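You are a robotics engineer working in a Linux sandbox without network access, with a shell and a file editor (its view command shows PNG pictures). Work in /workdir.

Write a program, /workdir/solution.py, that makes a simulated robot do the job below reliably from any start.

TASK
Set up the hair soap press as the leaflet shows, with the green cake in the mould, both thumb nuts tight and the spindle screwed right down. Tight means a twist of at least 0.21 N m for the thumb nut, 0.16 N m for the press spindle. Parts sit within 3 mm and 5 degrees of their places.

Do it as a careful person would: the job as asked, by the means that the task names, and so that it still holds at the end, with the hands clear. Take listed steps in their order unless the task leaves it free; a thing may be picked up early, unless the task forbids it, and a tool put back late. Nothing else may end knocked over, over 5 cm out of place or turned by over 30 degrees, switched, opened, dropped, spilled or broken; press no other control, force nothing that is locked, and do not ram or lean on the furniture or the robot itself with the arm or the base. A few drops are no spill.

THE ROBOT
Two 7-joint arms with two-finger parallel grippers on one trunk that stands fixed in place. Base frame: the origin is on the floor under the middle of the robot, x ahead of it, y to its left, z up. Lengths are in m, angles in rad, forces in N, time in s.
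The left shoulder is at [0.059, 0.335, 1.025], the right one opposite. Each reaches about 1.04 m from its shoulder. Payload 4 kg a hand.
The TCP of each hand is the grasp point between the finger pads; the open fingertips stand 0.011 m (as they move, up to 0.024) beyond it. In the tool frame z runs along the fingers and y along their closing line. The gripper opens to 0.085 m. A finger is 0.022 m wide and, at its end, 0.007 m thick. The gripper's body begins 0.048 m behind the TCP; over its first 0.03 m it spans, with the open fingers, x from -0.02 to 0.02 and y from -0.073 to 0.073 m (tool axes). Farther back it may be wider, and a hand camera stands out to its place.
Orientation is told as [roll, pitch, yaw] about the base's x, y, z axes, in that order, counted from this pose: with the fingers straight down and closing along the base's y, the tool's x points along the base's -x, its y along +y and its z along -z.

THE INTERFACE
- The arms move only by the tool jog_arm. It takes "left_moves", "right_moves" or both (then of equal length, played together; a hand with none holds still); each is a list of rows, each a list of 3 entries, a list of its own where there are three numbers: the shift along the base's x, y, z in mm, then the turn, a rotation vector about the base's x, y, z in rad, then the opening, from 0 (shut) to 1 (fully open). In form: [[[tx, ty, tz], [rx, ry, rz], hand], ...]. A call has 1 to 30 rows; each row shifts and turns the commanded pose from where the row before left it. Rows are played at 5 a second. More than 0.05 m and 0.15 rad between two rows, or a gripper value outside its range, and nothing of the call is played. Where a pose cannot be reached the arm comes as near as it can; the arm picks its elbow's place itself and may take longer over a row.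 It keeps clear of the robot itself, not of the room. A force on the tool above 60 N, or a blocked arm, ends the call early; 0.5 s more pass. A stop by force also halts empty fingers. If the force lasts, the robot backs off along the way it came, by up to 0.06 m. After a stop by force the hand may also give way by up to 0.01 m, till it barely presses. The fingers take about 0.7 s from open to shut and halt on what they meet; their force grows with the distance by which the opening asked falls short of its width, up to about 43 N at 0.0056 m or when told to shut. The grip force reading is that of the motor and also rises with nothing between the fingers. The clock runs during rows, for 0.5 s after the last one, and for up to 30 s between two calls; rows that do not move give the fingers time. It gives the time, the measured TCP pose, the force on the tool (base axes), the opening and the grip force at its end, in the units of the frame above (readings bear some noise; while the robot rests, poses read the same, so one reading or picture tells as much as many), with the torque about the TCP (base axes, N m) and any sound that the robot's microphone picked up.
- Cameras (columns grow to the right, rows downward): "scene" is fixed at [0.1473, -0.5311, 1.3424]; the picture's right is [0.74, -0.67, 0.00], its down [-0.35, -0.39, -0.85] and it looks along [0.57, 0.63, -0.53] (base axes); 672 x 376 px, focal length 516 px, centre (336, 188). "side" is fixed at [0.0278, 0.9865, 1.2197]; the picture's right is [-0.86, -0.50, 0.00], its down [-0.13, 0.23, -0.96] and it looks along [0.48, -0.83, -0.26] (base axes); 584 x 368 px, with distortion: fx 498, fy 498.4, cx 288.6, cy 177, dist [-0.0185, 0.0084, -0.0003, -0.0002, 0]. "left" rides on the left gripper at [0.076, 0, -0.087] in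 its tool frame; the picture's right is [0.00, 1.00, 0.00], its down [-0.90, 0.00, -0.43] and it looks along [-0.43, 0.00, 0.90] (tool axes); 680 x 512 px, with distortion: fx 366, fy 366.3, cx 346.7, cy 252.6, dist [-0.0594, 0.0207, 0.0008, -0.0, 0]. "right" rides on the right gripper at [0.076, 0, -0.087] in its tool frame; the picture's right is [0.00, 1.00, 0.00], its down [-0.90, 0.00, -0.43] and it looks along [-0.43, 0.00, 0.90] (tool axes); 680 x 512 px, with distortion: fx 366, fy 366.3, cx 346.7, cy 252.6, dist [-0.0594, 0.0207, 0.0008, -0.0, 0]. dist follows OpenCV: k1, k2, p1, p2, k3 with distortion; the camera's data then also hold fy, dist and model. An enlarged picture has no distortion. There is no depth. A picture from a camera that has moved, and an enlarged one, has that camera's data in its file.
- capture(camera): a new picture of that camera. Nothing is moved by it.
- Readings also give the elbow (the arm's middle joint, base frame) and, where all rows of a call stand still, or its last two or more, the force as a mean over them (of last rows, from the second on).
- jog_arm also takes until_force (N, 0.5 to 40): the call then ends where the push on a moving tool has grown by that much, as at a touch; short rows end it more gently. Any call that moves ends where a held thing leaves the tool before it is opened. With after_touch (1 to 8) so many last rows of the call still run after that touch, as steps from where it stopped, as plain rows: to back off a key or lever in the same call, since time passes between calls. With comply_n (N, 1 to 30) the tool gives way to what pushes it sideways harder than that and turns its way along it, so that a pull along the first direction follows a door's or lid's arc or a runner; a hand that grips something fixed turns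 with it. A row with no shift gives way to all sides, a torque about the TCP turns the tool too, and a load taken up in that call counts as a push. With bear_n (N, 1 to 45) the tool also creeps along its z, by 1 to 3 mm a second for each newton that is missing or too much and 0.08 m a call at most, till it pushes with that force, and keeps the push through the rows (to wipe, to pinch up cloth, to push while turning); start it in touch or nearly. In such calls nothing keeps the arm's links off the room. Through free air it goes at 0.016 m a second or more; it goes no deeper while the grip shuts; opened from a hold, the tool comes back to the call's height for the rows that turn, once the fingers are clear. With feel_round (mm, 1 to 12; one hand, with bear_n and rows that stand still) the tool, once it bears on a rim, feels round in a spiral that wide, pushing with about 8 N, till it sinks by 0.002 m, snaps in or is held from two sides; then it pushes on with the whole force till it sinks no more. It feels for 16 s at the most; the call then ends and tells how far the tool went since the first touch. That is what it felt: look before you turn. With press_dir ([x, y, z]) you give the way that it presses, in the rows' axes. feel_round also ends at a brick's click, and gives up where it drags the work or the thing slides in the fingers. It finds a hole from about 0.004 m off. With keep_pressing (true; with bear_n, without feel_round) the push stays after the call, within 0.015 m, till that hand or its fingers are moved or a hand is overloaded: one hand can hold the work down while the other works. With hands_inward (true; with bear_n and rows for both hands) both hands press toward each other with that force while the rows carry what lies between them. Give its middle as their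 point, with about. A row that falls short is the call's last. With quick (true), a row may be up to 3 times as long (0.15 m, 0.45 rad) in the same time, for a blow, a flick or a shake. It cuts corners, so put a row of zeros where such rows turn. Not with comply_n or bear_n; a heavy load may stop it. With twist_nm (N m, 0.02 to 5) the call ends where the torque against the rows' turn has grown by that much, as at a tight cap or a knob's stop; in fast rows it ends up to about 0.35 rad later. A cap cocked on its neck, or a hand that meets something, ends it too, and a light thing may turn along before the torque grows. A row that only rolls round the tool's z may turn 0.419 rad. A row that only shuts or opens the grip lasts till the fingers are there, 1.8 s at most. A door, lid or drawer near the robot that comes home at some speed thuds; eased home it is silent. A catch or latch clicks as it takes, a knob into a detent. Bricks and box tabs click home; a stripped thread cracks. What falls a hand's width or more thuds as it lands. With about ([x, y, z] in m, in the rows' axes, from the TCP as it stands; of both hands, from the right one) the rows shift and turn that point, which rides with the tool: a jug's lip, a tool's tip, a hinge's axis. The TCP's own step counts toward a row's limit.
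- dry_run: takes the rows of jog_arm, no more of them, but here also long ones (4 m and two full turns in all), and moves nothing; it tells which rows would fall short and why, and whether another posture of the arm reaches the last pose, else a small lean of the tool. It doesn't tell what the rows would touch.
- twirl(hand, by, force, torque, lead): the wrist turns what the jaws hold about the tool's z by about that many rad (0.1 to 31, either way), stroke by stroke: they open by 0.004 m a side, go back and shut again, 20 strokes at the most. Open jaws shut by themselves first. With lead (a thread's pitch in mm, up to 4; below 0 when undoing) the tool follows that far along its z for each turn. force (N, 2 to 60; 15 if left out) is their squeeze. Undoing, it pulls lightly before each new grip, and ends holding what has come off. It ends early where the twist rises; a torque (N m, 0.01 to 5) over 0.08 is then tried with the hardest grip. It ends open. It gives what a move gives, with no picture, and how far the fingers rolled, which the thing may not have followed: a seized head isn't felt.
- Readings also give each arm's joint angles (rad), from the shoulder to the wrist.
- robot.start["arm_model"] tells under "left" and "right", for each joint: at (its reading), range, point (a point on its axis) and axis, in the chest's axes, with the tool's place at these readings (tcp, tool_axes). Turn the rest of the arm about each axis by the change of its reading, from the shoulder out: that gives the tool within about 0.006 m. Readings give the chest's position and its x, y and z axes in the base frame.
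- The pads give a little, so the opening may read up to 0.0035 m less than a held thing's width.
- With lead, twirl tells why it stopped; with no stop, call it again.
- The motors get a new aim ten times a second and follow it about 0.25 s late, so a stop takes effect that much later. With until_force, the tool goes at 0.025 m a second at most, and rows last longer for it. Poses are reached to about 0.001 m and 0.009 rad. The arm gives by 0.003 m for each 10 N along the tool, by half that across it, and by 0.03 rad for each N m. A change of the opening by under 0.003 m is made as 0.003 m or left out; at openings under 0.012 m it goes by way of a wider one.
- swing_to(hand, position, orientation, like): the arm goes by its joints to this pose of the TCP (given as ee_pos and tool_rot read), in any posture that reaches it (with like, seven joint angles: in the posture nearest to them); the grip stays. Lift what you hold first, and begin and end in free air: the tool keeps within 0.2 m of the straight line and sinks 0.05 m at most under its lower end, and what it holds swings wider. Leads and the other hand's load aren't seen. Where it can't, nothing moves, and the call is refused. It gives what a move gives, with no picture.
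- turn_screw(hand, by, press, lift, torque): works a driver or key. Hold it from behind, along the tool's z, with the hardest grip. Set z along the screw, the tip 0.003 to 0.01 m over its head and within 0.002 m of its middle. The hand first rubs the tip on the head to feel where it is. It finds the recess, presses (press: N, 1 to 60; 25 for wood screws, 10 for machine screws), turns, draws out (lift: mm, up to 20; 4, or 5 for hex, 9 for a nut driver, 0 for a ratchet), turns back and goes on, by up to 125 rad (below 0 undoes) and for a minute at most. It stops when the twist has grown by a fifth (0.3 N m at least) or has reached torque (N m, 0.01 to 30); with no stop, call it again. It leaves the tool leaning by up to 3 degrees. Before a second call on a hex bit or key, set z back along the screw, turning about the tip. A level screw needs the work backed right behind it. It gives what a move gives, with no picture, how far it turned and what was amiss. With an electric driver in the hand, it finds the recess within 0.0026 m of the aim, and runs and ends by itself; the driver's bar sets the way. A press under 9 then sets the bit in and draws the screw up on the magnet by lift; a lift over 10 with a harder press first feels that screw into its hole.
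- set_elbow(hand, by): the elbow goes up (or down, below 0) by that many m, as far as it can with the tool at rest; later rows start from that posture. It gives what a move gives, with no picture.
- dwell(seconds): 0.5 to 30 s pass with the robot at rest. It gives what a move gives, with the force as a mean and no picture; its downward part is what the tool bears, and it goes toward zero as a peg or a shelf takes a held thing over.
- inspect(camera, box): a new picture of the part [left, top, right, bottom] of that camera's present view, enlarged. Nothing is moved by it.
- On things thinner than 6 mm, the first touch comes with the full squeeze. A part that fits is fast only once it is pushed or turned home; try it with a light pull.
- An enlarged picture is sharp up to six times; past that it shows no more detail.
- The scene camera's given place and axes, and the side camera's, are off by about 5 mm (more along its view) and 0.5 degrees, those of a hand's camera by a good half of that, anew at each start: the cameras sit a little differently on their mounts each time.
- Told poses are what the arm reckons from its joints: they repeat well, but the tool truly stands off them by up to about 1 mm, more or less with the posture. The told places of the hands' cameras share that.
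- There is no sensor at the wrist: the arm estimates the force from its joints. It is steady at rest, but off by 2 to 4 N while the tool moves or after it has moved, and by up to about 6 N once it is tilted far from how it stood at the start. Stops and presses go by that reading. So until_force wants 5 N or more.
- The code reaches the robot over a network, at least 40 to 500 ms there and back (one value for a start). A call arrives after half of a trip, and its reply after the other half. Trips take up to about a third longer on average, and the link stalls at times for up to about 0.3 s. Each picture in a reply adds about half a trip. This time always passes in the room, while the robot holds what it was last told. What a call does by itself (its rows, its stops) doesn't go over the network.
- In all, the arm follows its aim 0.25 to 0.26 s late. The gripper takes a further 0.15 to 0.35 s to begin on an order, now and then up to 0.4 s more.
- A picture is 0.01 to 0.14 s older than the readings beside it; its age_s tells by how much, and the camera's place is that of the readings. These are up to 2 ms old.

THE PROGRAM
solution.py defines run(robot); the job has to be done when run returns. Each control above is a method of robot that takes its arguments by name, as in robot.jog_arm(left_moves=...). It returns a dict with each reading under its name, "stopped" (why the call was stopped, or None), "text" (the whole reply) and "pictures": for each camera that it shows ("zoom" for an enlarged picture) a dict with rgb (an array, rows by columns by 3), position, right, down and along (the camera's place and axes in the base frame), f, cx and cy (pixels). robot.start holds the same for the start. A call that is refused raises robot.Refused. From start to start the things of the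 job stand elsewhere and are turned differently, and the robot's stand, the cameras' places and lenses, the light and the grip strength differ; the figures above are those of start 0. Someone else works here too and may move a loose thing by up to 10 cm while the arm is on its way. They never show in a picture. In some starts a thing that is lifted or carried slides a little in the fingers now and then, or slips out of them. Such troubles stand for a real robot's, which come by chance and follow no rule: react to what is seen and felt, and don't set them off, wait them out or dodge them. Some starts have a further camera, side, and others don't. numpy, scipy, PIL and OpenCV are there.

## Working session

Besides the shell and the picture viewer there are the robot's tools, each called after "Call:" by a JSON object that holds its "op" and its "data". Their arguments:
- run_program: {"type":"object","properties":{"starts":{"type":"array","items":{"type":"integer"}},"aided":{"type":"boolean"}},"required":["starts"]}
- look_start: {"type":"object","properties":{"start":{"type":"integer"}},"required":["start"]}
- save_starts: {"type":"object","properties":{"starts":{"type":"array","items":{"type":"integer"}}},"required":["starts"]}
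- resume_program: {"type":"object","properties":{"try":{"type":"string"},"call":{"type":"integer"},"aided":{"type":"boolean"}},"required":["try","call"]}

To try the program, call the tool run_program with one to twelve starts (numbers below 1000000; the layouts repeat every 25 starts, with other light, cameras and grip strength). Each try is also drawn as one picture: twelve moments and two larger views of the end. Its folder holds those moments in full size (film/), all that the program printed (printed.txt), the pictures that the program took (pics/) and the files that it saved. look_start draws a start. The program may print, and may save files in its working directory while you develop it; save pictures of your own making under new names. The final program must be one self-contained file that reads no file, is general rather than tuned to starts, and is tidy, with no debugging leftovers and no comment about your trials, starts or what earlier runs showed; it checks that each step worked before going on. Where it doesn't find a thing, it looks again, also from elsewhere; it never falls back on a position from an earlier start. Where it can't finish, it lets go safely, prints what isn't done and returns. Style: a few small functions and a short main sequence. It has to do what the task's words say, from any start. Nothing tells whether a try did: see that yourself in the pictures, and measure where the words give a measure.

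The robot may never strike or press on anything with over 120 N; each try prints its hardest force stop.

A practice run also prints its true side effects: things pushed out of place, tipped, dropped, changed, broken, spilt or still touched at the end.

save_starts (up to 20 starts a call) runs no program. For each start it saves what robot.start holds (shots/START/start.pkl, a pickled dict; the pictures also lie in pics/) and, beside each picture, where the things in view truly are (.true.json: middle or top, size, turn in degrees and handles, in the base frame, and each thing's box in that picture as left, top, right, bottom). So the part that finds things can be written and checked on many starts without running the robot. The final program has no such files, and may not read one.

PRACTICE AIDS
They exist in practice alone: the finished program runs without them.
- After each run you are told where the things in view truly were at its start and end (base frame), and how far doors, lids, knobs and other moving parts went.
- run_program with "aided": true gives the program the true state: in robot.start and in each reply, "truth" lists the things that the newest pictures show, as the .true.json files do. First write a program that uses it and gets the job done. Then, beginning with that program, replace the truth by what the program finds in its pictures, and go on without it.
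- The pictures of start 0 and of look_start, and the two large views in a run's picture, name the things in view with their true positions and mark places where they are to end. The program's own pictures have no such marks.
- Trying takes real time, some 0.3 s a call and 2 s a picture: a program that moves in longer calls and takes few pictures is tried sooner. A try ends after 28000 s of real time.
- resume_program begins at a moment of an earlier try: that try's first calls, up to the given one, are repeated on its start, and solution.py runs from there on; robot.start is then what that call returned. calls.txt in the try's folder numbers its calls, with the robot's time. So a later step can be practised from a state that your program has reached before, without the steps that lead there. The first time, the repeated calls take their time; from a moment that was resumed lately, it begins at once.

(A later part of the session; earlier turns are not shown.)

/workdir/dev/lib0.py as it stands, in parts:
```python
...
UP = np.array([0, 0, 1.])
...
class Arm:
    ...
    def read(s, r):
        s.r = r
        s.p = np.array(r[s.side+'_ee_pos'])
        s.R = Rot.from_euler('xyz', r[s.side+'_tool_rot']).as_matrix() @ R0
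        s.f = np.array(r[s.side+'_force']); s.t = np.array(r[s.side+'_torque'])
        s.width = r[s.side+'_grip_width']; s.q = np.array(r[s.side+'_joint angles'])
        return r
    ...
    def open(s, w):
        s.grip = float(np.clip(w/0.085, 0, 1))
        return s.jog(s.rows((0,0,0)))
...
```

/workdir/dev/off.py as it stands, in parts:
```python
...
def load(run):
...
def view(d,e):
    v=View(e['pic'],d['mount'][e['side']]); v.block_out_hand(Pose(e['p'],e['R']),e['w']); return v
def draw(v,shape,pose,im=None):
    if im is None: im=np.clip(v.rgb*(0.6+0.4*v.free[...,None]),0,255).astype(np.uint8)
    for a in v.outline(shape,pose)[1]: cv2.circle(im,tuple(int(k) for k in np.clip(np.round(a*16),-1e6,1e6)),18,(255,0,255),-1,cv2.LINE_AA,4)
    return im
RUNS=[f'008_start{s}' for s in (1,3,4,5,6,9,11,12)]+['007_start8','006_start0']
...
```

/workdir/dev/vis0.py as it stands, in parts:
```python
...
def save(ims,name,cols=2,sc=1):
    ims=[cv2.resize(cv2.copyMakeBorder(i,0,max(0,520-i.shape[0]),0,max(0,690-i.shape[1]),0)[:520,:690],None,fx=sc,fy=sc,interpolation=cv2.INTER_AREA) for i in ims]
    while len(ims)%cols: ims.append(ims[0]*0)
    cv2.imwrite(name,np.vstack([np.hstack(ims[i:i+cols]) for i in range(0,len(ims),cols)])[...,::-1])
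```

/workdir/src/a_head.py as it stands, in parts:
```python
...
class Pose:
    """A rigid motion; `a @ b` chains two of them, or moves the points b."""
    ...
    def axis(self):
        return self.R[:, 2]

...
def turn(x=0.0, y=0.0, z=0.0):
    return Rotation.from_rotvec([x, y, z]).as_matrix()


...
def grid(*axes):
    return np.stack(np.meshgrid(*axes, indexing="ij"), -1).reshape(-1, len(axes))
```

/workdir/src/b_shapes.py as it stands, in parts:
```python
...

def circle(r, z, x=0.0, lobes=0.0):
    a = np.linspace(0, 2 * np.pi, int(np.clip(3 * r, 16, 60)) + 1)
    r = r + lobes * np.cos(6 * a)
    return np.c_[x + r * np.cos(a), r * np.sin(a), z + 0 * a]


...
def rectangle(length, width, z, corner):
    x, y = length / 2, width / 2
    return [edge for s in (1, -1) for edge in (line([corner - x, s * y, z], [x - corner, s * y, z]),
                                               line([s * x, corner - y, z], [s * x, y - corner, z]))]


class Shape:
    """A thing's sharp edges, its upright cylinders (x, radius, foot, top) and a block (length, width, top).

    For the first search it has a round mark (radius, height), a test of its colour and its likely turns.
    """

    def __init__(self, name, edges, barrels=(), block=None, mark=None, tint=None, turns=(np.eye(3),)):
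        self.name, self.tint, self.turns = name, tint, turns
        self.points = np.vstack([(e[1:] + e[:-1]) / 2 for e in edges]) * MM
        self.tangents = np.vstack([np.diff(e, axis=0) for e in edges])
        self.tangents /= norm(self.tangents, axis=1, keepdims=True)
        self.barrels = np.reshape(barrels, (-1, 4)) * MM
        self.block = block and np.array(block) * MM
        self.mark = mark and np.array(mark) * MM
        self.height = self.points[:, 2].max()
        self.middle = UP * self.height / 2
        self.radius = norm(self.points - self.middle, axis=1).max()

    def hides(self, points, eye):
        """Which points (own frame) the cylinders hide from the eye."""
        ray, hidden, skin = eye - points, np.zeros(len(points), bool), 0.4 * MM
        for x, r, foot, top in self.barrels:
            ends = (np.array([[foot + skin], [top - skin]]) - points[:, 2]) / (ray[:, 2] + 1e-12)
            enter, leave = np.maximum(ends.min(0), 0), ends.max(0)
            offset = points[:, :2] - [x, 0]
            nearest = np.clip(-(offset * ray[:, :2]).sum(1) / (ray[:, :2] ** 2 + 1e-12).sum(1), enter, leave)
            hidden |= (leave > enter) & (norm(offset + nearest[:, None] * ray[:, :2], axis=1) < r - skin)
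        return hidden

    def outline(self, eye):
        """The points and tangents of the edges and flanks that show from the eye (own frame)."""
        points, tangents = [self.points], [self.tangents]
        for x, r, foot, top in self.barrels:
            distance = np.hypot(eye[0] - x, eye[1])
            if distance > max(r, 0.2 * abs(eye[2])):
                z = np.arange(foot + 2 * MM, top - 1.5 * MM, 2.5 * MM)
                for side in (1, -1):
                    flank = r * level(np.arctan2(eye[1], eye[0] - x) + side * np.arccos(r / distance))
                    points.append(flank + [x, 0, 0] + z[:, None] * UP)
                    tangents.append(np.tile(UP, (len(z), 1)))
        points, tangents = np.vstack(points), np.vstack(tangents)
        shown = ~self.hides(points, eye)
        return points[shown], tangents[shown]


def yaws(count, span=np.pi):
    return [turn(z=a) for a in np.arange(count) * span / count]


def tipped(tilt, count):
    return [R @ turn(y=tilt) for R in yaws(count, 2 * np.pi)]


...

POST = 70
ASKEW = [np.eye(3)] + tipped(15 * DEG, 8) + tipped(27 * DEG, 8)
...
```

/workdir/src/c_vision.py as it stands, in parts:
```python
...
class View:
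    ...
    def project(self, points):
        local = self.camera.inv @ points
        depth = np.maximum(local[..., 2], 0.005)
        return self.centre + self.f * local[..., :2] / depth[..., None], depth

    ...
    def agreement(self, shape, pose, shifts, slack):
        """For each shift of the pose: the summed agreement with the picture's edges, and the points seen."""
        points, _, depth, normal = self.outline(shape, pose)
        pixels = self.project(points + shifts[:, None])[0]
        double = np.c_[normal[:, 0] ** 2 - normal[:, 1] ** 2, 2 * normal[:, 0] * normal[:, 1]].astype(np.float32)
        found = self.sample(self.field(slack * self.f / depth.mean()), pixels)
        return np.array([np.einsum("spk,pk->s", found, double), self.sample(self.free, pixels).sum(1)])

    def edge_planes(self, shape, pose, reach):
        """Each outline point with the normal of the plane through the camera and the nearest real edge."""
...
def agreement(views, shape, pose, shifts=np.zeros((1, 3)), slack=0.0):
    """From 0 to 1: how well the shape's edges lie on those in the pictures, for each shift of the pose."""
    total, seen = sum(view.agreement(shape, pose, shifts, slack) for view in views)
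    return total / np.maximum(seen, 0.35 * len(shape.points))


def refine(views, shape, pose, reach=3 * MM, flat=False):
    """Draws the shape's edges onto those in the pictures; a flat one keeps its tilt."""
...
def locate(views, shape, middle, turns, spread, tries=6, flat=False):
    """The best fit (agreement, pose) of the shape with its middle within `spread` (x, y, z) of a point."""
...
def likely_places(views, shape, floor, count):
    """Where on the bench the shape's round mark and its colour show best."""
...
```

View /workdir/pics/a.png

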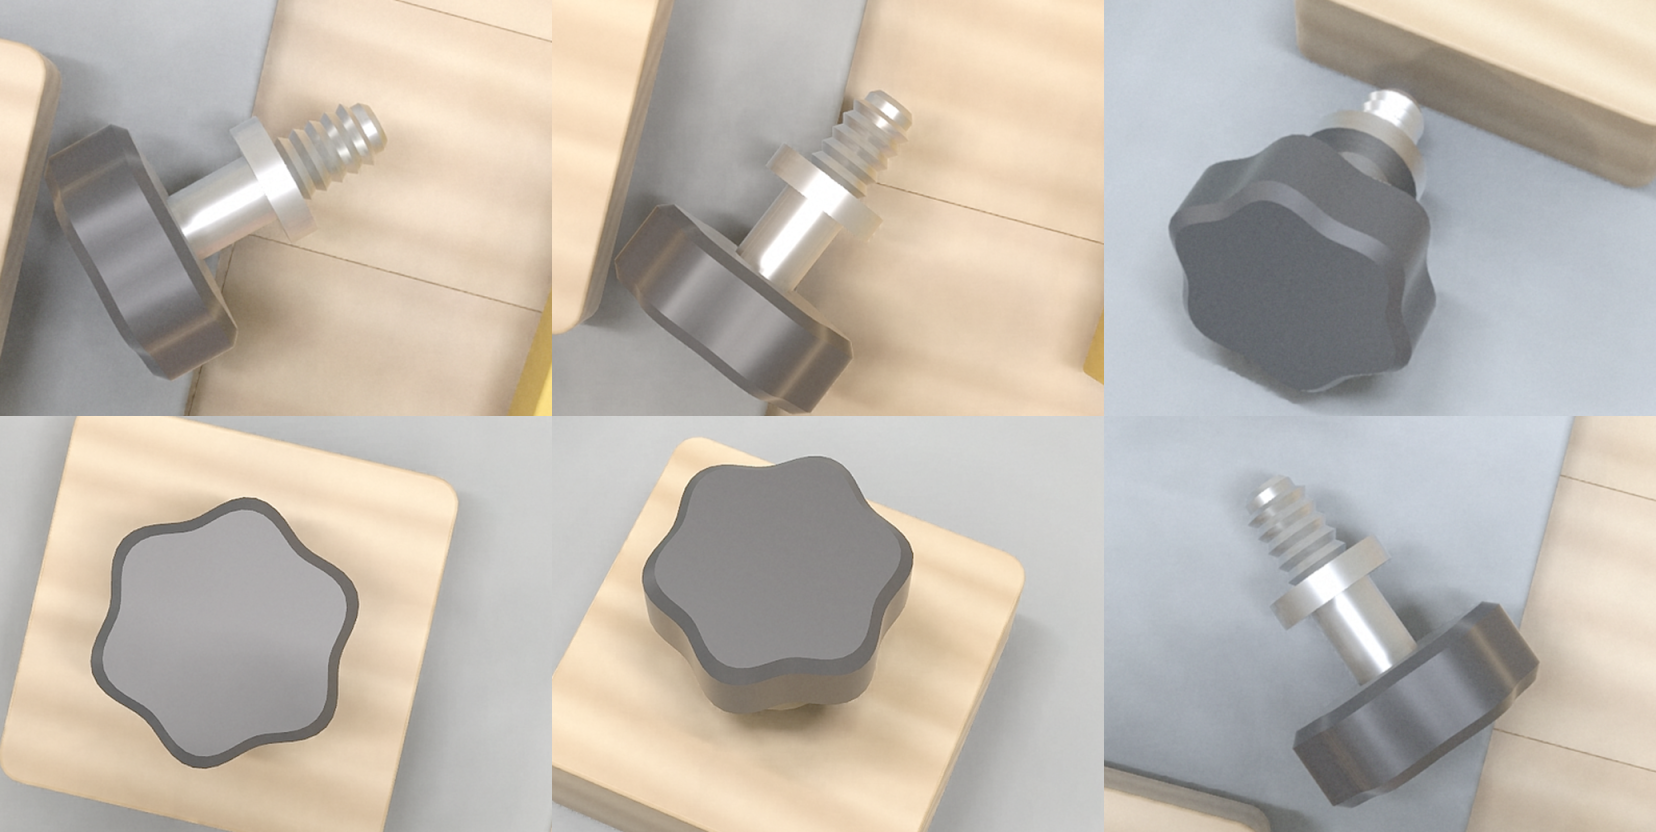

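```bash
cd /workdir && python3 - <<'E'
s=open('src/b_shapes.py').read()
a=s.index('class Shape'); b=s.index('def yaws')
new='''class Shape:
    """A thing's sharp edges, its upright barrels (x, radius, foot, top, lobes) and a block (length, width, top).

    For the first search it has a round mark (radius, height), a test of its colour and its likely turns.
    """

    def __init__(self, name, edges, barrels=(), block=None, mark=None, tint=None, turns=(np.eye(3),), middle=None):
        self.name, self.tint, self.turns = name, tint, turns
        self.points = np.vstack([(e[1:] + e[:-1]) / 2 for e in edges]) * MM
        self.tangents = np.vstack([np.diff(e, axis=0) for e in edges])
        self.tangents /= norm(self.tangents, axis=1, keepdims=True)
        self.barrels = [np.r_[barrel, 0][:5] * MM for barrel in barrels]
        self.block = block and np.array(block) * MM
        self.mark = mark and np.array(mark) * MM
        self.height = self.points[:, 2].max()
        self.middle = UP * (middle * MM if middle else self.height / 2)
        self.radius = norm(self.points - self.middle, axis=1).max()

    def distance(self, points):
        """How near the nearest of the points (own frame) comes to the thing."""
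        gaps = [np.c_[np.hypot(points[:, 0] - x, points[:, 1]) - r - lobes,
                      abs(points[:, 2] - (foot + top) / 2) - (top - foot) / 2] for x, r, foot, top, lobes in self.barrels]
        if self.block is not None:
            gaps.append(abs(points - UP * self.block / 2) - self.block / 2)
        return min((norm(np.maximum(gap, 0), axis=1) + np.minimum(gap.max(1), 0)).min() for gap in gaps)

    def hides(self, points, eye):
        """Which points (own frame) the barrels hide from the eye."""
        ray, hidden, skin = eye - points, np.zeros(len(points), bool), 0.4 * MM
        for x, r, foot, top, lobes in self.barrels:
            ends = (np.array([[foot + skin], [top - skin]]) - points[:, 2]) / (ray[:, 2] + 1e-12)
            enter, leave = np.maximum(ends.min(0), 0), ends.max(0)
            offset = points[:, :2] - [x, 0]
            nearest = np.clip(-(offset * ray[:, :2]).sum(1) / (ray[:, :2] ** 2 + 1e-12).sum(1), enter, leave)
            u, v = (offset + nearest[:, None] * ray[:, :2]).T
            hidden |= (leave > enter) & (np.hypot(u, v) < r + lobes * np.cos(6 * np.arctan2(v, u)) - skin)
        return hidden

    def outline(self, eye):
        """The points and tangents of the edges and flanks that show from the eye (own frame)."""
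        points, tangents = [self.points], [self.tangents]
        for x, r, foot, top, lobes in self.barrels:
            if np.hypot(eye[0] - x, eye[1]) > max(1.2 * r, 0.2 * abs(eye[2])):
                rim, z = circle(r, 0, x, lobes, 120), np.arange(foot + 1.5 * MM, top - MM, 2 * MM)
                bearing = np.angle(((rim - eye) @ (1, 1j, 0)) / (x - eye @ (1, 1j, 0)))
                for flank in rim[[bearing.argmin(), bearing.argmax()]]:
                    points.append(flank + z[:, None] * UP)
                    tangents.append(np.tile(UP, (len(z), 1)))
        points, tangents = np.vstack(points), np.vstack(tangents)
        shown = ~self.hides(points, eye)
        return points[shown], tangents[shown]


'''
s=s[:a]+new+s[b:]
s=s.replace('''def circle(r, z, x=0.0, lobes=0.0):
    a = np.linspace(0, 2 * np.pi, int(np.clip(3 * r, 16, 60)) + 1)''','''def circle(r, z, x=0.0, lobes=0.0, count=None):
    a = np.linspace(0, 2 * np.pi, (count or int(np.clip(4 * r, 20, 60))) + 1)''')
open('src/b_shapes.py','w').write(s)
E
cat > dev/fitdims.py <<'E'
from off import *
from scipy.spatial import cKDTree
def fitdims(make,p0,sets,iters=6,prior=0.3):
    """sets: list of [views,pose]"""
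    names=list(p0); x=np.array([p0[k] for k in names],float); x0=x.copy()
    for it in range(iters):
        sh=make(**dict(zip(names,x))); pert=[make(**dict(zip(names,x+0.004*np.eye(len(x))[k]))) for k in range(len(x))]
        H=np.eye(len(x))*prior**2; g=prior**2*(x-x0); cnt=np.zeros(len(x))
        reach=[1.5,1.2,1,.8,.6,.5,.5,.5][it]*MM
        for s in sets:
            V=s[0]; s[1]=pose=refine(V,sh,s[1],1.5*MM); A=[];B=[];E=[]
            for v in V:
                p,n=v.edge_planes(sh,pose,reach); loc=pose.inv@p; eye=pose.inv@v.camera.p
                J=[]
                for q in pert:
                    o=q.outline(eye)[0]; dd=o[cKDTree(o).query(loc)[1]]-loc; dd[norm(dd,axis=1)>2e-5]=0
                    J.append((dd@pose.R.T*n).sum(1)/0.004/MM)
                A.append(np.array(J).T); B.append(np.c_[n,np.cross(p-pose.p,n)*50]); E.append(((p-v.camera.p)*n).sum(1)/MM)
            A,B,E=np.vstack(A),np.vstack(B),np.concatenate(E); w=1/np.sqrt(1+(E/(0.4*reach/MM))**2)
            A,B,E=A*w[:,None],B*w[:,None],E*w; cnt+=(A**2).sum(0)
            P=np.linalg.solve(B.T@B+1e-4*np.eye(6),B.T); A=A-B@(P@A); E=E-B@(P@E)
            H+=A.T@A; g+=A.T@E
        x=x-np.linalg.solve(H,g)
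    sh=make(**dict(zip(names,x)))
    print(' '.join('%s=%.2f(%d)'%t for t in zip(names,x,cnt)),'| scores',np.round([agreement(s[0],sh,s[1])[0] for s in sets],2))
    return sh
E
cat > dev/t3.py <<'E'
from fitdims import *
def make(r,A,zb,zt,rt,At,zk,rk,c0,c1,rc,rn,rtip,ztip,rth):
    return Shape('s',[circle(r,z,lobes=A) for z in (zb,zt)]+[circle(rt,54,lobes=At),circle(rk,zk,lobes=At),circle(rc,c0),circle(rc,c1),circle(rtip,ztip)],
      [(0,rth,0,c0),(0,rc,c0,c1),(0,rn,c1,zk),(0,r,zb,zt,A)],middle=46)
p0=dict(r=19.4,A=1.6,zb=39.7,zt=52.3,rt=17.7,At=1.5,zk=38,rk=17.7,c0=17,c1=22,rc=11,rn=6,rtip=4.3,ztip=0.7,rth=5.2)
sh=make(**p0); sets=[]; ims=[]
for run in RUNS[:9]:
    d=load(run); t=[t for t in d['truth'] if t['name']=='press spindle'][0]
    W=[view(d,x) for x in d['data'] if x['tag']=='press spindle']; c=np.array(t['centre'])
    G=[]
    for R in (tipped(t['tilt']*DEG,36) if t['tilt'] else [np.eye(3)]):
        for sp in yaws(4,60*DEG):
            pose=Pose(c-R@UP*.027,R@sp); shifts=grid(*[np.arange(-2,3)*1.5*MM]*3)
            sc=agreement(W,sh,pose,shifts,0.8*MM); G.append((sc.max(),pose+shifts[sc.argmax()]))
    G.sort(key=lambda g:-g[0]); F=[refine(W,sh,g[1],2*MM) for g in G[:6]]
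    pose=max(F,key=lambda p:agreement(W,sh,p)[0]); sets.append([W,pose])
    print(run,'%.2f'%agreement(W,sh,pose)[0],np.round((pose@(UP*.027)-c)*1000,1),'tilt %.1f/%d az %.0f yaw %d'%(pose.tilt/DEG,t['tilt'],np.arctan2(pose.axis[1],pose.axis[0])/DEG,t['yaw']))
sh=fitdims(make,p0,sets)
pickle.dump([(s[1].p,s[1].R) for s in sets],open('spindle_poses.pkl','wb'))
save([draw(v,sh,s[1]) for s in sets[:6] for v in s[0]],'/workdir/pics/a.png',4,0.55)
E
cd dev && time python3 t3.py
```

```text
008_start1 0.45 [-0.1  1.7  0.2] tilt 63.2/65 az -137 yaw 76
008_start3 0.41 [ 0.4 -0.2  0.6] tilt 63.6/66 az -172 yaw -75
008_start4 0.29 [ 0.2  0.3 -0.3] tilt 87.4/90 az 158 yaw -22
008_start5 0.31 [ 1.2  0.1 -3.1] tilt 89.4/90 az 134 yaw -46
008_start6 0.43 [ 0.2  1.3 -1.4] tilt 63.5/66 az -178 yaw -31
008_start9 0.38 [ 0.6 -0.4 -0.6] tilt 87.0/90 az -130 yaw 53
008_start11 0.43 [ 0.  -1.   0.6] tilt 63.6/66 az -163 yaw -94
008_start12 0.47 [-0.9  1.4 -0.2] tilt 2.6/0 az -98 yaw -88
007_start8 0.53 [-2.1  0.4  2. ] tilt 4.0/0 az -39 yaw -92
r=20.05(601) A=1.60(323) zb=39.94(224) zt=52.03(220) rt=18.05(343) At=1.47(187) zk=37.99(234) rk=18.11(52) c0=17.86(156) c1=22.98(223) rc=10.96(278) rn=6.01(58) rtip=4.30(0) ztip=0.70(0) rth=5.44(80) | scores [0.53 0.51 0.4  0.37 0.48 0.48 0.52 0.77 0.8 ]
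real	0m16.675s
user	0m16.395s
sys	0m0.729s
```

```bash
cd /workdir/dev && python3 - <<'E'
s=open('t3.py').read()
s=s.replace("[(0,rth,0,c0),","[(0,rtip,ztip,3),(0,rth,3,c0),").replace("r=19.4,A=1.6,zb=39.7,zt=52.3,rt=17.7,At=1.5,zk=38,rk=17.7,c0=17,c1=22,rc=11,rn=6,rtip=4.3,ztip=0.7,rth=5.2","r=20,A=1.6,zb=40,zt=52,rt=18,At=1.45,zk=38,rk=18,c0=18,c1=23,rc=11,rn=6,rtip=4.2,ztip=0.5,rth=5.5")
open('t3.py','w').write(s)
E
python3 t3.py
```

```text
008_start1 0.53 [ 0.6  2.3 -0.4] tilt 65.4/65 az -136 yaw 76
008_start3 0.51 [ 1.2 -0.1  0.2] tilt 66.1/66 az -171 yaw -75
008_start4 0.39 [ 1.  -0.1 -0.1] tilt 89.9/90 az 157 yaw -22
008_start5 0.37 [ 1.3 -0.6 -1.4] tilt 91.2/90 az 133 yaw -46
008_start6 0.49 [ 1.   1.5 -1.3] tilt 66.0/66 az -178 yaw -31
008_start9 0.47 [0.9 0.3 0.2] tilt 90.0/90 az -130 yaw 53
008_start11 0.53 [ 0.7 -0.7  0.1] tilt 66.0/66 az -162 yaw -94
008_start12 0.76 [-0.1  0.5 -1.8] tilt 0.2/0 az 87 yaw -88
007_start8 0.80 [-0.5 -0.3 -0.4] tilt 0.3/0 az -87 yaw -92
r=20.04(597) A=1.60(318) zb=39.94(220) zt=52.01(224) rt=18.06(341) At=1.47(186) zk=38.01(235) rk=18.17(52) c0=17.88(159) c1=23.01(230) rc=10.97(279) rn=6.01(59) rtip=3.66(35) ztip=0.59(53) rth=5.64(67) | scores [0.53 0.52 0.4  0.37 0.49 0.47 0.53 0.77 0.8 ]
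```

View /workdir/pics/a.png

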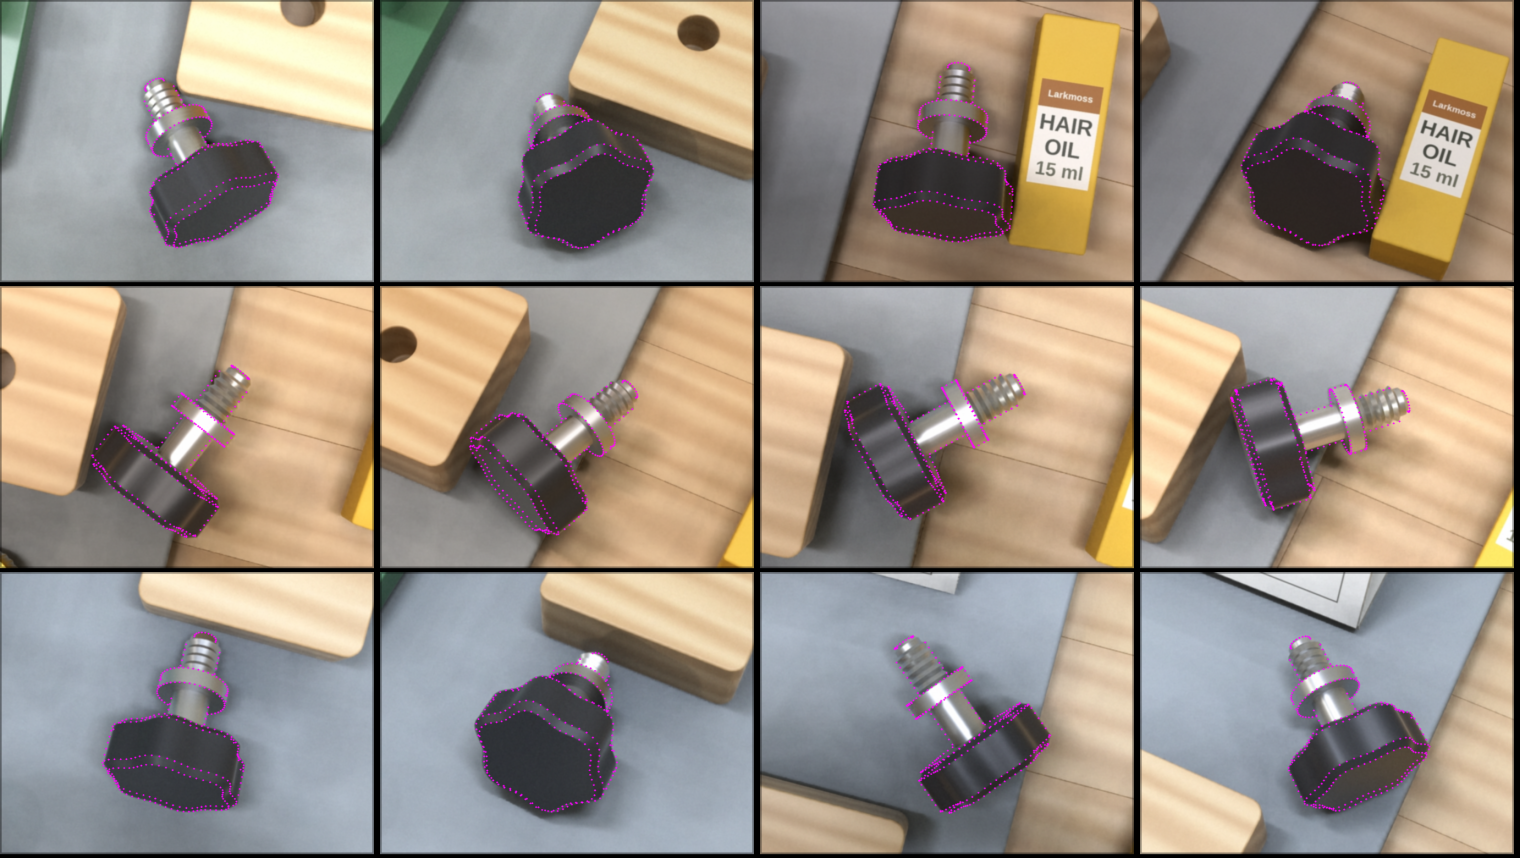

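```bash
cd /workdir/dev && cat > t4.py <<'E'
from fitdims import *
D=[load(r) for r in RUNS[:9] if r!='008_start4']
def sets_for(sh):
    S=[]
    for d in D:
        for k,t in enumerate([t for t in d['truth'] if t['name']==sh.name]):
            W=[view(d,x) for x in d['data'] if x['tag']==sh.name][2*k:2*k+2]
            S.append([W,locate(W,sh,np.array(t['centre']),sh.turns,(.004,)*3,flat=sh is BRIDGE)[1],t])
    return S
M={
NUT:(lambda r,zt,rt,rh,zb:Shape('s',[circle(r,zt),circle(rt,14),circle(rh,14),circle(r,zb)],[(0,r,zb,zt)]),dict(r=14,zt=13,rt=13,rh=4.3,zb=1)),
CAKE:(lambda r,zt,rt,zb:Shape('s',[circle(r,zt),circle(rt,22),circle(r,zb)],[(0,r,zb,zt)]),dict(r=22.5,zt=20.5,rt=21,zb=1.5)),
DIE:(lambda r,zb,zf,ru,zu,rt:Shape('s',[circle(r,zb),circle(r,zf),circle(ru,zu),circle(rt,18)],[(0,r,zb,zf),(0,ru,zf,zu)]),dict(r=29.5,zb=0.5,zf=8,ru=24.5,zu=17,rt=23.3)),
RING:(lambda r,zb,rt,ri,r2,z2:Shape('s',[circle(r,zb),circle(rt,44),circle(ri,44),circle(r2,z2)],[(0,r,zb,42)]),dict(r=29,zb=0,rt=29,ri=26.1,r2=25,z2=42.6)),
PISTON:(lambda r,zb,zt,rb,zs,rs:Shape('s',[circle(r,zb),circle(r,zt),circle(rb,zs),circle(rs,32)],[(0,r,zb,zt),(0,rb,16,zs)]),dict(r=24.5,zb=1,zt=15.5,rb=11,zs=31,rs=10)),
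}
ims=[]
for sh,(make,p0) in M.items():
    S=sets_for(sh); print(sh.name); new=fitdims(make,p0,S)
    print('   z err',np.round([(s[1]@(UP*new.height/2)-s[2]['centre'])[2]*1000 for s in S],1),'tilt err',np.round([s[1].tilt/DEG-s[2]['tilt'] for s in S],1))
    for s in S[2:3]:
        for v in s[0]:
            im=draw(v,new,s[1]); c=v.project(s[1]@new.middle)[0].astype(int); h=int(1.2*new.radius*v.f/v.project(s[1].p)[1])
            ims.append(cv2.resize(im[max(0,c[1]-h):c[1]+h,max(0,c[0]-h):c[0]+h],(520,520)))
save(ims,'/workdir/pics/a.png',4,0.6)
E
time python3 t4.py
```

```text
thumb nut
r=13.57(1956) zt=14.01(54) rt=13.55(1393) rh=4.35(502) zb=2.68(14) | scores [0.86 0.86 0.86 0.83 0.8  0.78 0.68 0.85 0.83 0.83 0.84 0.81 0.84 0.87 0.85 0.83]
   z err [-0.2 -0.3 -0.2 -0.3  0.4  0.4  0.1 -0.7  0.4 -0.1  0.2  0.6 -1.4 -1.3 -0.6 -0.3] tilt err [2.4 2.  2.7 3.  3.6 3.5 4.3 3.  3.  2.8 2.2 2.9 2.8 1.3 2.1 1.5]
soap cake
r=22.32(1035) zt=21.57(41) rt=22.19(625) zb=3.83(10) | scores [0.76 0.74 0.76 0.77 0.74 0.73 0.71 0.72]
   z err [-1.5 -2.3 -1.5 -2.  -2.4 -2.1 -1.4 -2.6] tilt err [ 0.6  0.4  0.3  1.2 -0.9  0.8 -1.1 -0.6]
flower die
r=29.54(1028) zb=1.42(6) zf=8.06(43) ru=24.52(687) zu=16.66(27) rt=23.33(784) | scores [0.73 0.73 0.73 0.73 0.71 0.72 0.71 0.66]
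   z err [-0.6 -1.  -0.4 -0.2  0.2 -0.7  0.6 -0.2] tilt err [0.5 0.2 0.1 0.3 0.3 0.2 0.4 0.1]
mould ring
r=28.92(427) zb=0.64(5) rt=29.09(784) ri=26.20(789) r2=26.18(277) z2=42.28(9) | scores [0.78 0.77 0.79 0.77 0.76 0.79 0.77 0.78]
   z err [-0.7 -1.   0.1 -0.5  0.5 -0.9 -0.5 -0.8] tilt err [0.4 0.5 0.5 0.5 0.6 1.  0.5 1. ]
press piston
r=24.43(1069) zb=1.77(11) zt=16.47(52) rb=10.68(547) zs=31.59(33) rs=10.54(421) | scores [0.73 0.68 0.71 0.74 0.74 0.75 0.77 0.75]
   z err [-0.9 -2.  -0.9 -1.6 -0.4 -1.9 -2.2 -1.7] tilt err [0.7 0.4 1.  0.9 0.9 0.7 1.3 1.6]
real	0m25.494s
user	0m25.139s
sys	0m1.556s
```

View /workdir/pics/a.png

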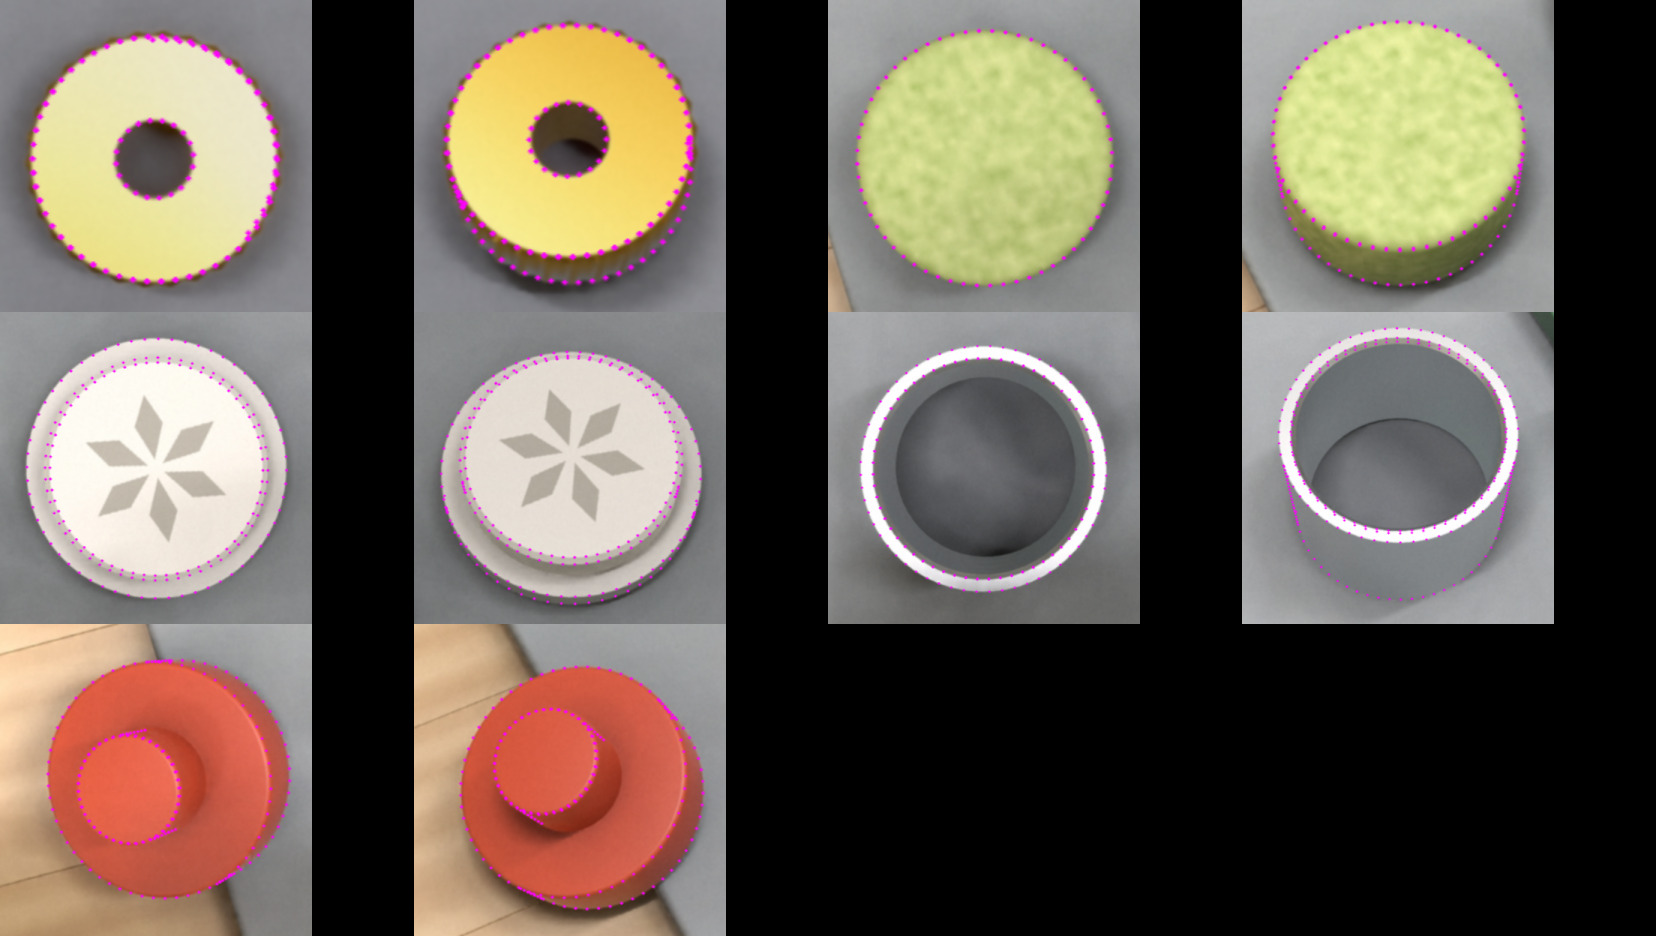

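```bash
cd /workdir && python3 - <<'E'
s=open('src/b_shapes.py').read()
a=s.index('POST = 70'); b=s.index('PADS = ')
new='''def yellow(r, g, b, usual):
    return (g > 1.7 * b) & (g > 0.65 * r)


def pink(r, g, b, usual):
    return (r > 1.15 * g) & (b > g)


def box(name, length, width, top, corner=1, holes=(), **more):
    edges = rectangle(length, width, top, corner) + [circle(r, top, x) for x, r in holes]
    return Shape(name, edges, block=(length, width, top), **{"turns": yaws(45), **more})


POST = 70
ASKEW = [np.eye(3)] + tipped(15 * DEG, 8) + tipped(27 * DEG, 8)
BASE = Shape("press base",
             rectangle(182.9, 109.2, 13.8, 12) + [circle(30.9, 12.6)]
             + [circle(r, z, x) for x in (POST, -POST) for r, z in ((8, 84.6), (3, 107.6))],
             [(x, *post) for x in (POST, -POST) for post in ((8, 14, 84.6), (3.9, 84.6, 107))],
             block=(184, 110, 14), mark=(30.5, 13), tint=green, turns=yaws(45))
DIE = Shape("flower die", [circle(29.5, 1), circle(29.5, 7.8), circle(24.5, 16.5), circle(23.3, 17.8)],
            [(0, 29.5, 0, 7.8), (0, 24.5, 8, 16.5)], mark=(29.5, 8), tint=white, turns=ASKEW)
RING = Shape("mould ring", [circle(29, 0.5), circle(29.05, 43.9), circle(26.2, 43.9)],
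             [(0, 29, 0, 43.5)], mark=(28, 44), turns=ASKEW)
CAKE = Shape("soap cake", [circle(22.3, 2), circle(22.2, 20.4)],
             [(0, 22.35, 1, 20.4)], mark=(22.5, 20), tint=lime, turns=ASKEW)
PISTON = Shape("press piston", [circle(24.4, 0.7), circle(24.4, 15.4), circle(10.6, 30.8)],
               [(0, 24.45, 0, 15.4), (0, 10.8, 16, 30.8)], mark=(24.5, 15), tint=red, turns=ASKEW)
BRIDGE = box("press bridge", 172, 32, 14, 7, ((0, 6.6), (POST, 4.9), (-POST, 4.9)), mark=(6.6, 14))
NUT = Shape("thumb nut", [circle(13.55, 14), circle(4.35, 14), circle(13.7, 2)],
            [(0, 13.7, 1, 13.8)], mark=(14, 13), turns=ASKEW[:9])
SPINDLE = Shape("press spindle",
                [circle(20, z, lobes=1.6) for z in (40, 52)] + [circle(18.05, z, lobes=1.45) for z in (38, 54)]
                + [circle(11, 18), circle(11, 23), circle(3.7, 0.6)],
                [(0, 3.7, 0.6, 3), (0, 5.6, 3, 18), (0, 11, 18, 23), (0, 6, 23, 38), (0, 20, 40, 52, 1.6)],
                mark=(19, 25), tint=black, middle=46,
                turns=[R @ spin for R in [np.eye(3)] + tipped(66 * DEG, 24) + tipped(90 * DEG, 24)
                       for spin in yaws(3, 60 * DEG)])
BOARD = box("work board", 530, 500, 9, turns=[turn(z=a * DEG) for a in range(-8, 9)])
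STAND = box("parts stand", 70, 70, 25, 6, [(0, 6.5)], mark=(6.5, 25))
CARTON = box("hair oil carton", 72, 24, 22, mark=(12, 13), tint=yellow)
BAR = box("shampoo bar", 56, 40, 20, mark=(20, 11), tint=pink)
'''
s=s[:a]+new+s[b:]
open('src/b_shapes.py','w').write(s)
E
cd dev && cat > t5.py <<'E'
from off import *
for run in RUNS[:9]:
    d=load(run); V=[view(d,e) for e in d['data'] if e['tag'].startswith('survey')]; o=[]
    for sh in (STAND,CARTON,BAR):
        T=[t for t in d['truth'] if t['name']==sh.name]
        P=np.array(likely_places(V,sh,0.754,4)); c=np.array(T[0]['centre']) if T else np.zeros(3)
        z=(0.754 if sh is STAND else 0.745)+sh.height/2
        F=[locate(V,sh,np.r_[p[:2],z],sh.turns,(.016,.016,.0),flat=True,tries=3) for p in P]
        o.append(sh.name[-5:]+' '+' '.join('%.2f(%d)'%(f[0],norm(f[1]@sh.middle-c)*1000) for f in F))
    print(run,' | '.join(o))
    t=[t for t in d['truth'] if t['name']=='press spindle'][0]; c=np.array(t['centre'])
    p,R=pickle.load(open('spindle_poses.pkl','rb'))[RUNS.index(run)]; k=Pose(p,R)@SPINDLE.middle
    for z in (0.745,0.754,0.785):
        P=np.array(likely_places(V,SPINDLE,z,4)); print('    z',z,np.round(norm(P[:,:2]-k[:2],axis=1)*1000),end='')
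    print(' knob z %.3f  truefit %.2f'%(k[2],agreement(V,SPINDLE,refine(V,SPINDLE,Pose(p,R)))[0]))
E
time python3 t5.py
```

```text
008_start1 stand 0.82(1) 0.19(580) 0.13(173) 0.21(338) | arton 0.52(14) 0.28(333) 0.42(21) 0.19(240) | o bar 0.77(3) 0.77(3) 0.24(144) 0.36(251)
    z 0.745 [  1. 274. 351. 354.]    z 0.754 [  5. 272. 353. 328.]    z 0.785 [314. 267.   8. 355.] knob z 0.776  truefit 0.36
008_start3 stand 0.81(1) 0.26(74) 0.13(540) 0.21(343) | arton 0.25(263) 0.55(14) 0.45(22) 0.24(120) | o bar 0.78(2) 0.78(2) 0.35(500) 0.30(95)
    z 0.745 [  4. 435. 351. 443.]    z 0.754 [  3. 435. 446. 352.]    z 0.785 [429. 439. 342. 437.] knob z 0.767  truefit 0.48
008_start4 stand 0.74(1) 0.16(289) 0.15(348) 0.31(462) | arton 0.55(15) 0.22(247) 0.22(136) 0.43(12) | o bar 0.49(5) 0.78(3) 0.20(197) 0.26(141)
    z 0.745 [326.   2. 283. 399.]    z 0.754 [326. 283.   5. 406.]    z 0.785 [280. 389. 328. 259.] knob z 0.775  truefit 0.26
008_start5 stand 0.85(1) 0.18(235) 0.18(352) 0.11(119) | arton 0.24(144) 0.59(13) 0.27(138) 0.46(18) | o bar 0.48(7) 0.79(3) 0.42(545) 0.29(161)
    z 0.745 [  2. 368. 404. 365.]    z 0.754 [  4. 370. 404. 313.]    z 0.785 [385. 371. 310. 364.] knob z 0.773  truefit 0.36
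008_start6 stand 0.84(1) 0.13(188) 0.22(342) 0.15(32) | arton 0.24(258) 0.52(13) 0.45(25) 0.33(220) | o bar 0.77(2) 0.77(2) 0.37(558) 0.48(146)
    z 0.745 [  2. 381. 193. 332.]    z 0.754 [  2. 381. 192. 334.]    z 0.785 [326. 183. 381.   9.] knob z 0.775  truefit 0.52
008_start9 stand 0.82(1) 0.22(543) 0.59(711) 0.25(345) | arton 0.23(211) 0.56(14) 0.22(211) 0.46(18) | o bar 0.78(2) 0.78(2) 0.46(587) 0.21(195)
    z 0.745 [346.  12. 389. 457.]    z 0.754 [344. 455. 389.   8.]    z 0.785 [380. 335. 452. 380.] knob z 0.775  truefit 0.30
008_start11 stand 0.84(0) 0.22(528) 0.21(82) 0.21(30) | arton 0.56(14) 0.27(124) 0.21(277) 0.47(19) | o bar 0.78(2) 0.78(2) 0.27(110) 0.32(573)
    z 0.745 [  4. 365. 450. 463.]    z 0.754 [  4. 367. 448. 463.]    z 0.785 [449. 359. 454. 334.] knob z 0.767  truefit 0.49
008_start12 stand 0.18(628) 0.12(138) 0.23(187) 0.25(641) | arton 0.52(15) 0.23(243) 0.46(24) 0.23(216) | o bar 0.63(8) 0.77(3) 0.22(164) 0.30(173)
    z 0.745 [ 23. 438. 355. 437.]    z 0.754 [ 18. 428. 438. 355.]    z 0.785 [  2. 413. 438. 350.] knob z 0.805  truefit 0.65
007_start8 stand 0.41(798) 0.12(173) 0.12(157) 0.15(187) | arton 0.50(15) 0.45(24) 0.29(183) 0.24(262) | o bar 0.76(3) 0.75(3) 0.34(560) 0.25(192)
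    z 0.745 [ 22. 431. 337. 432.]    z 0.754 [ 18. 335. 431. 432.]    z 0.785 [  3. 321. 435. 340.] knob z 0.807  truefit 0.68
real	0m55.183s
user	0m58.900s
sys	0m1.740s
```

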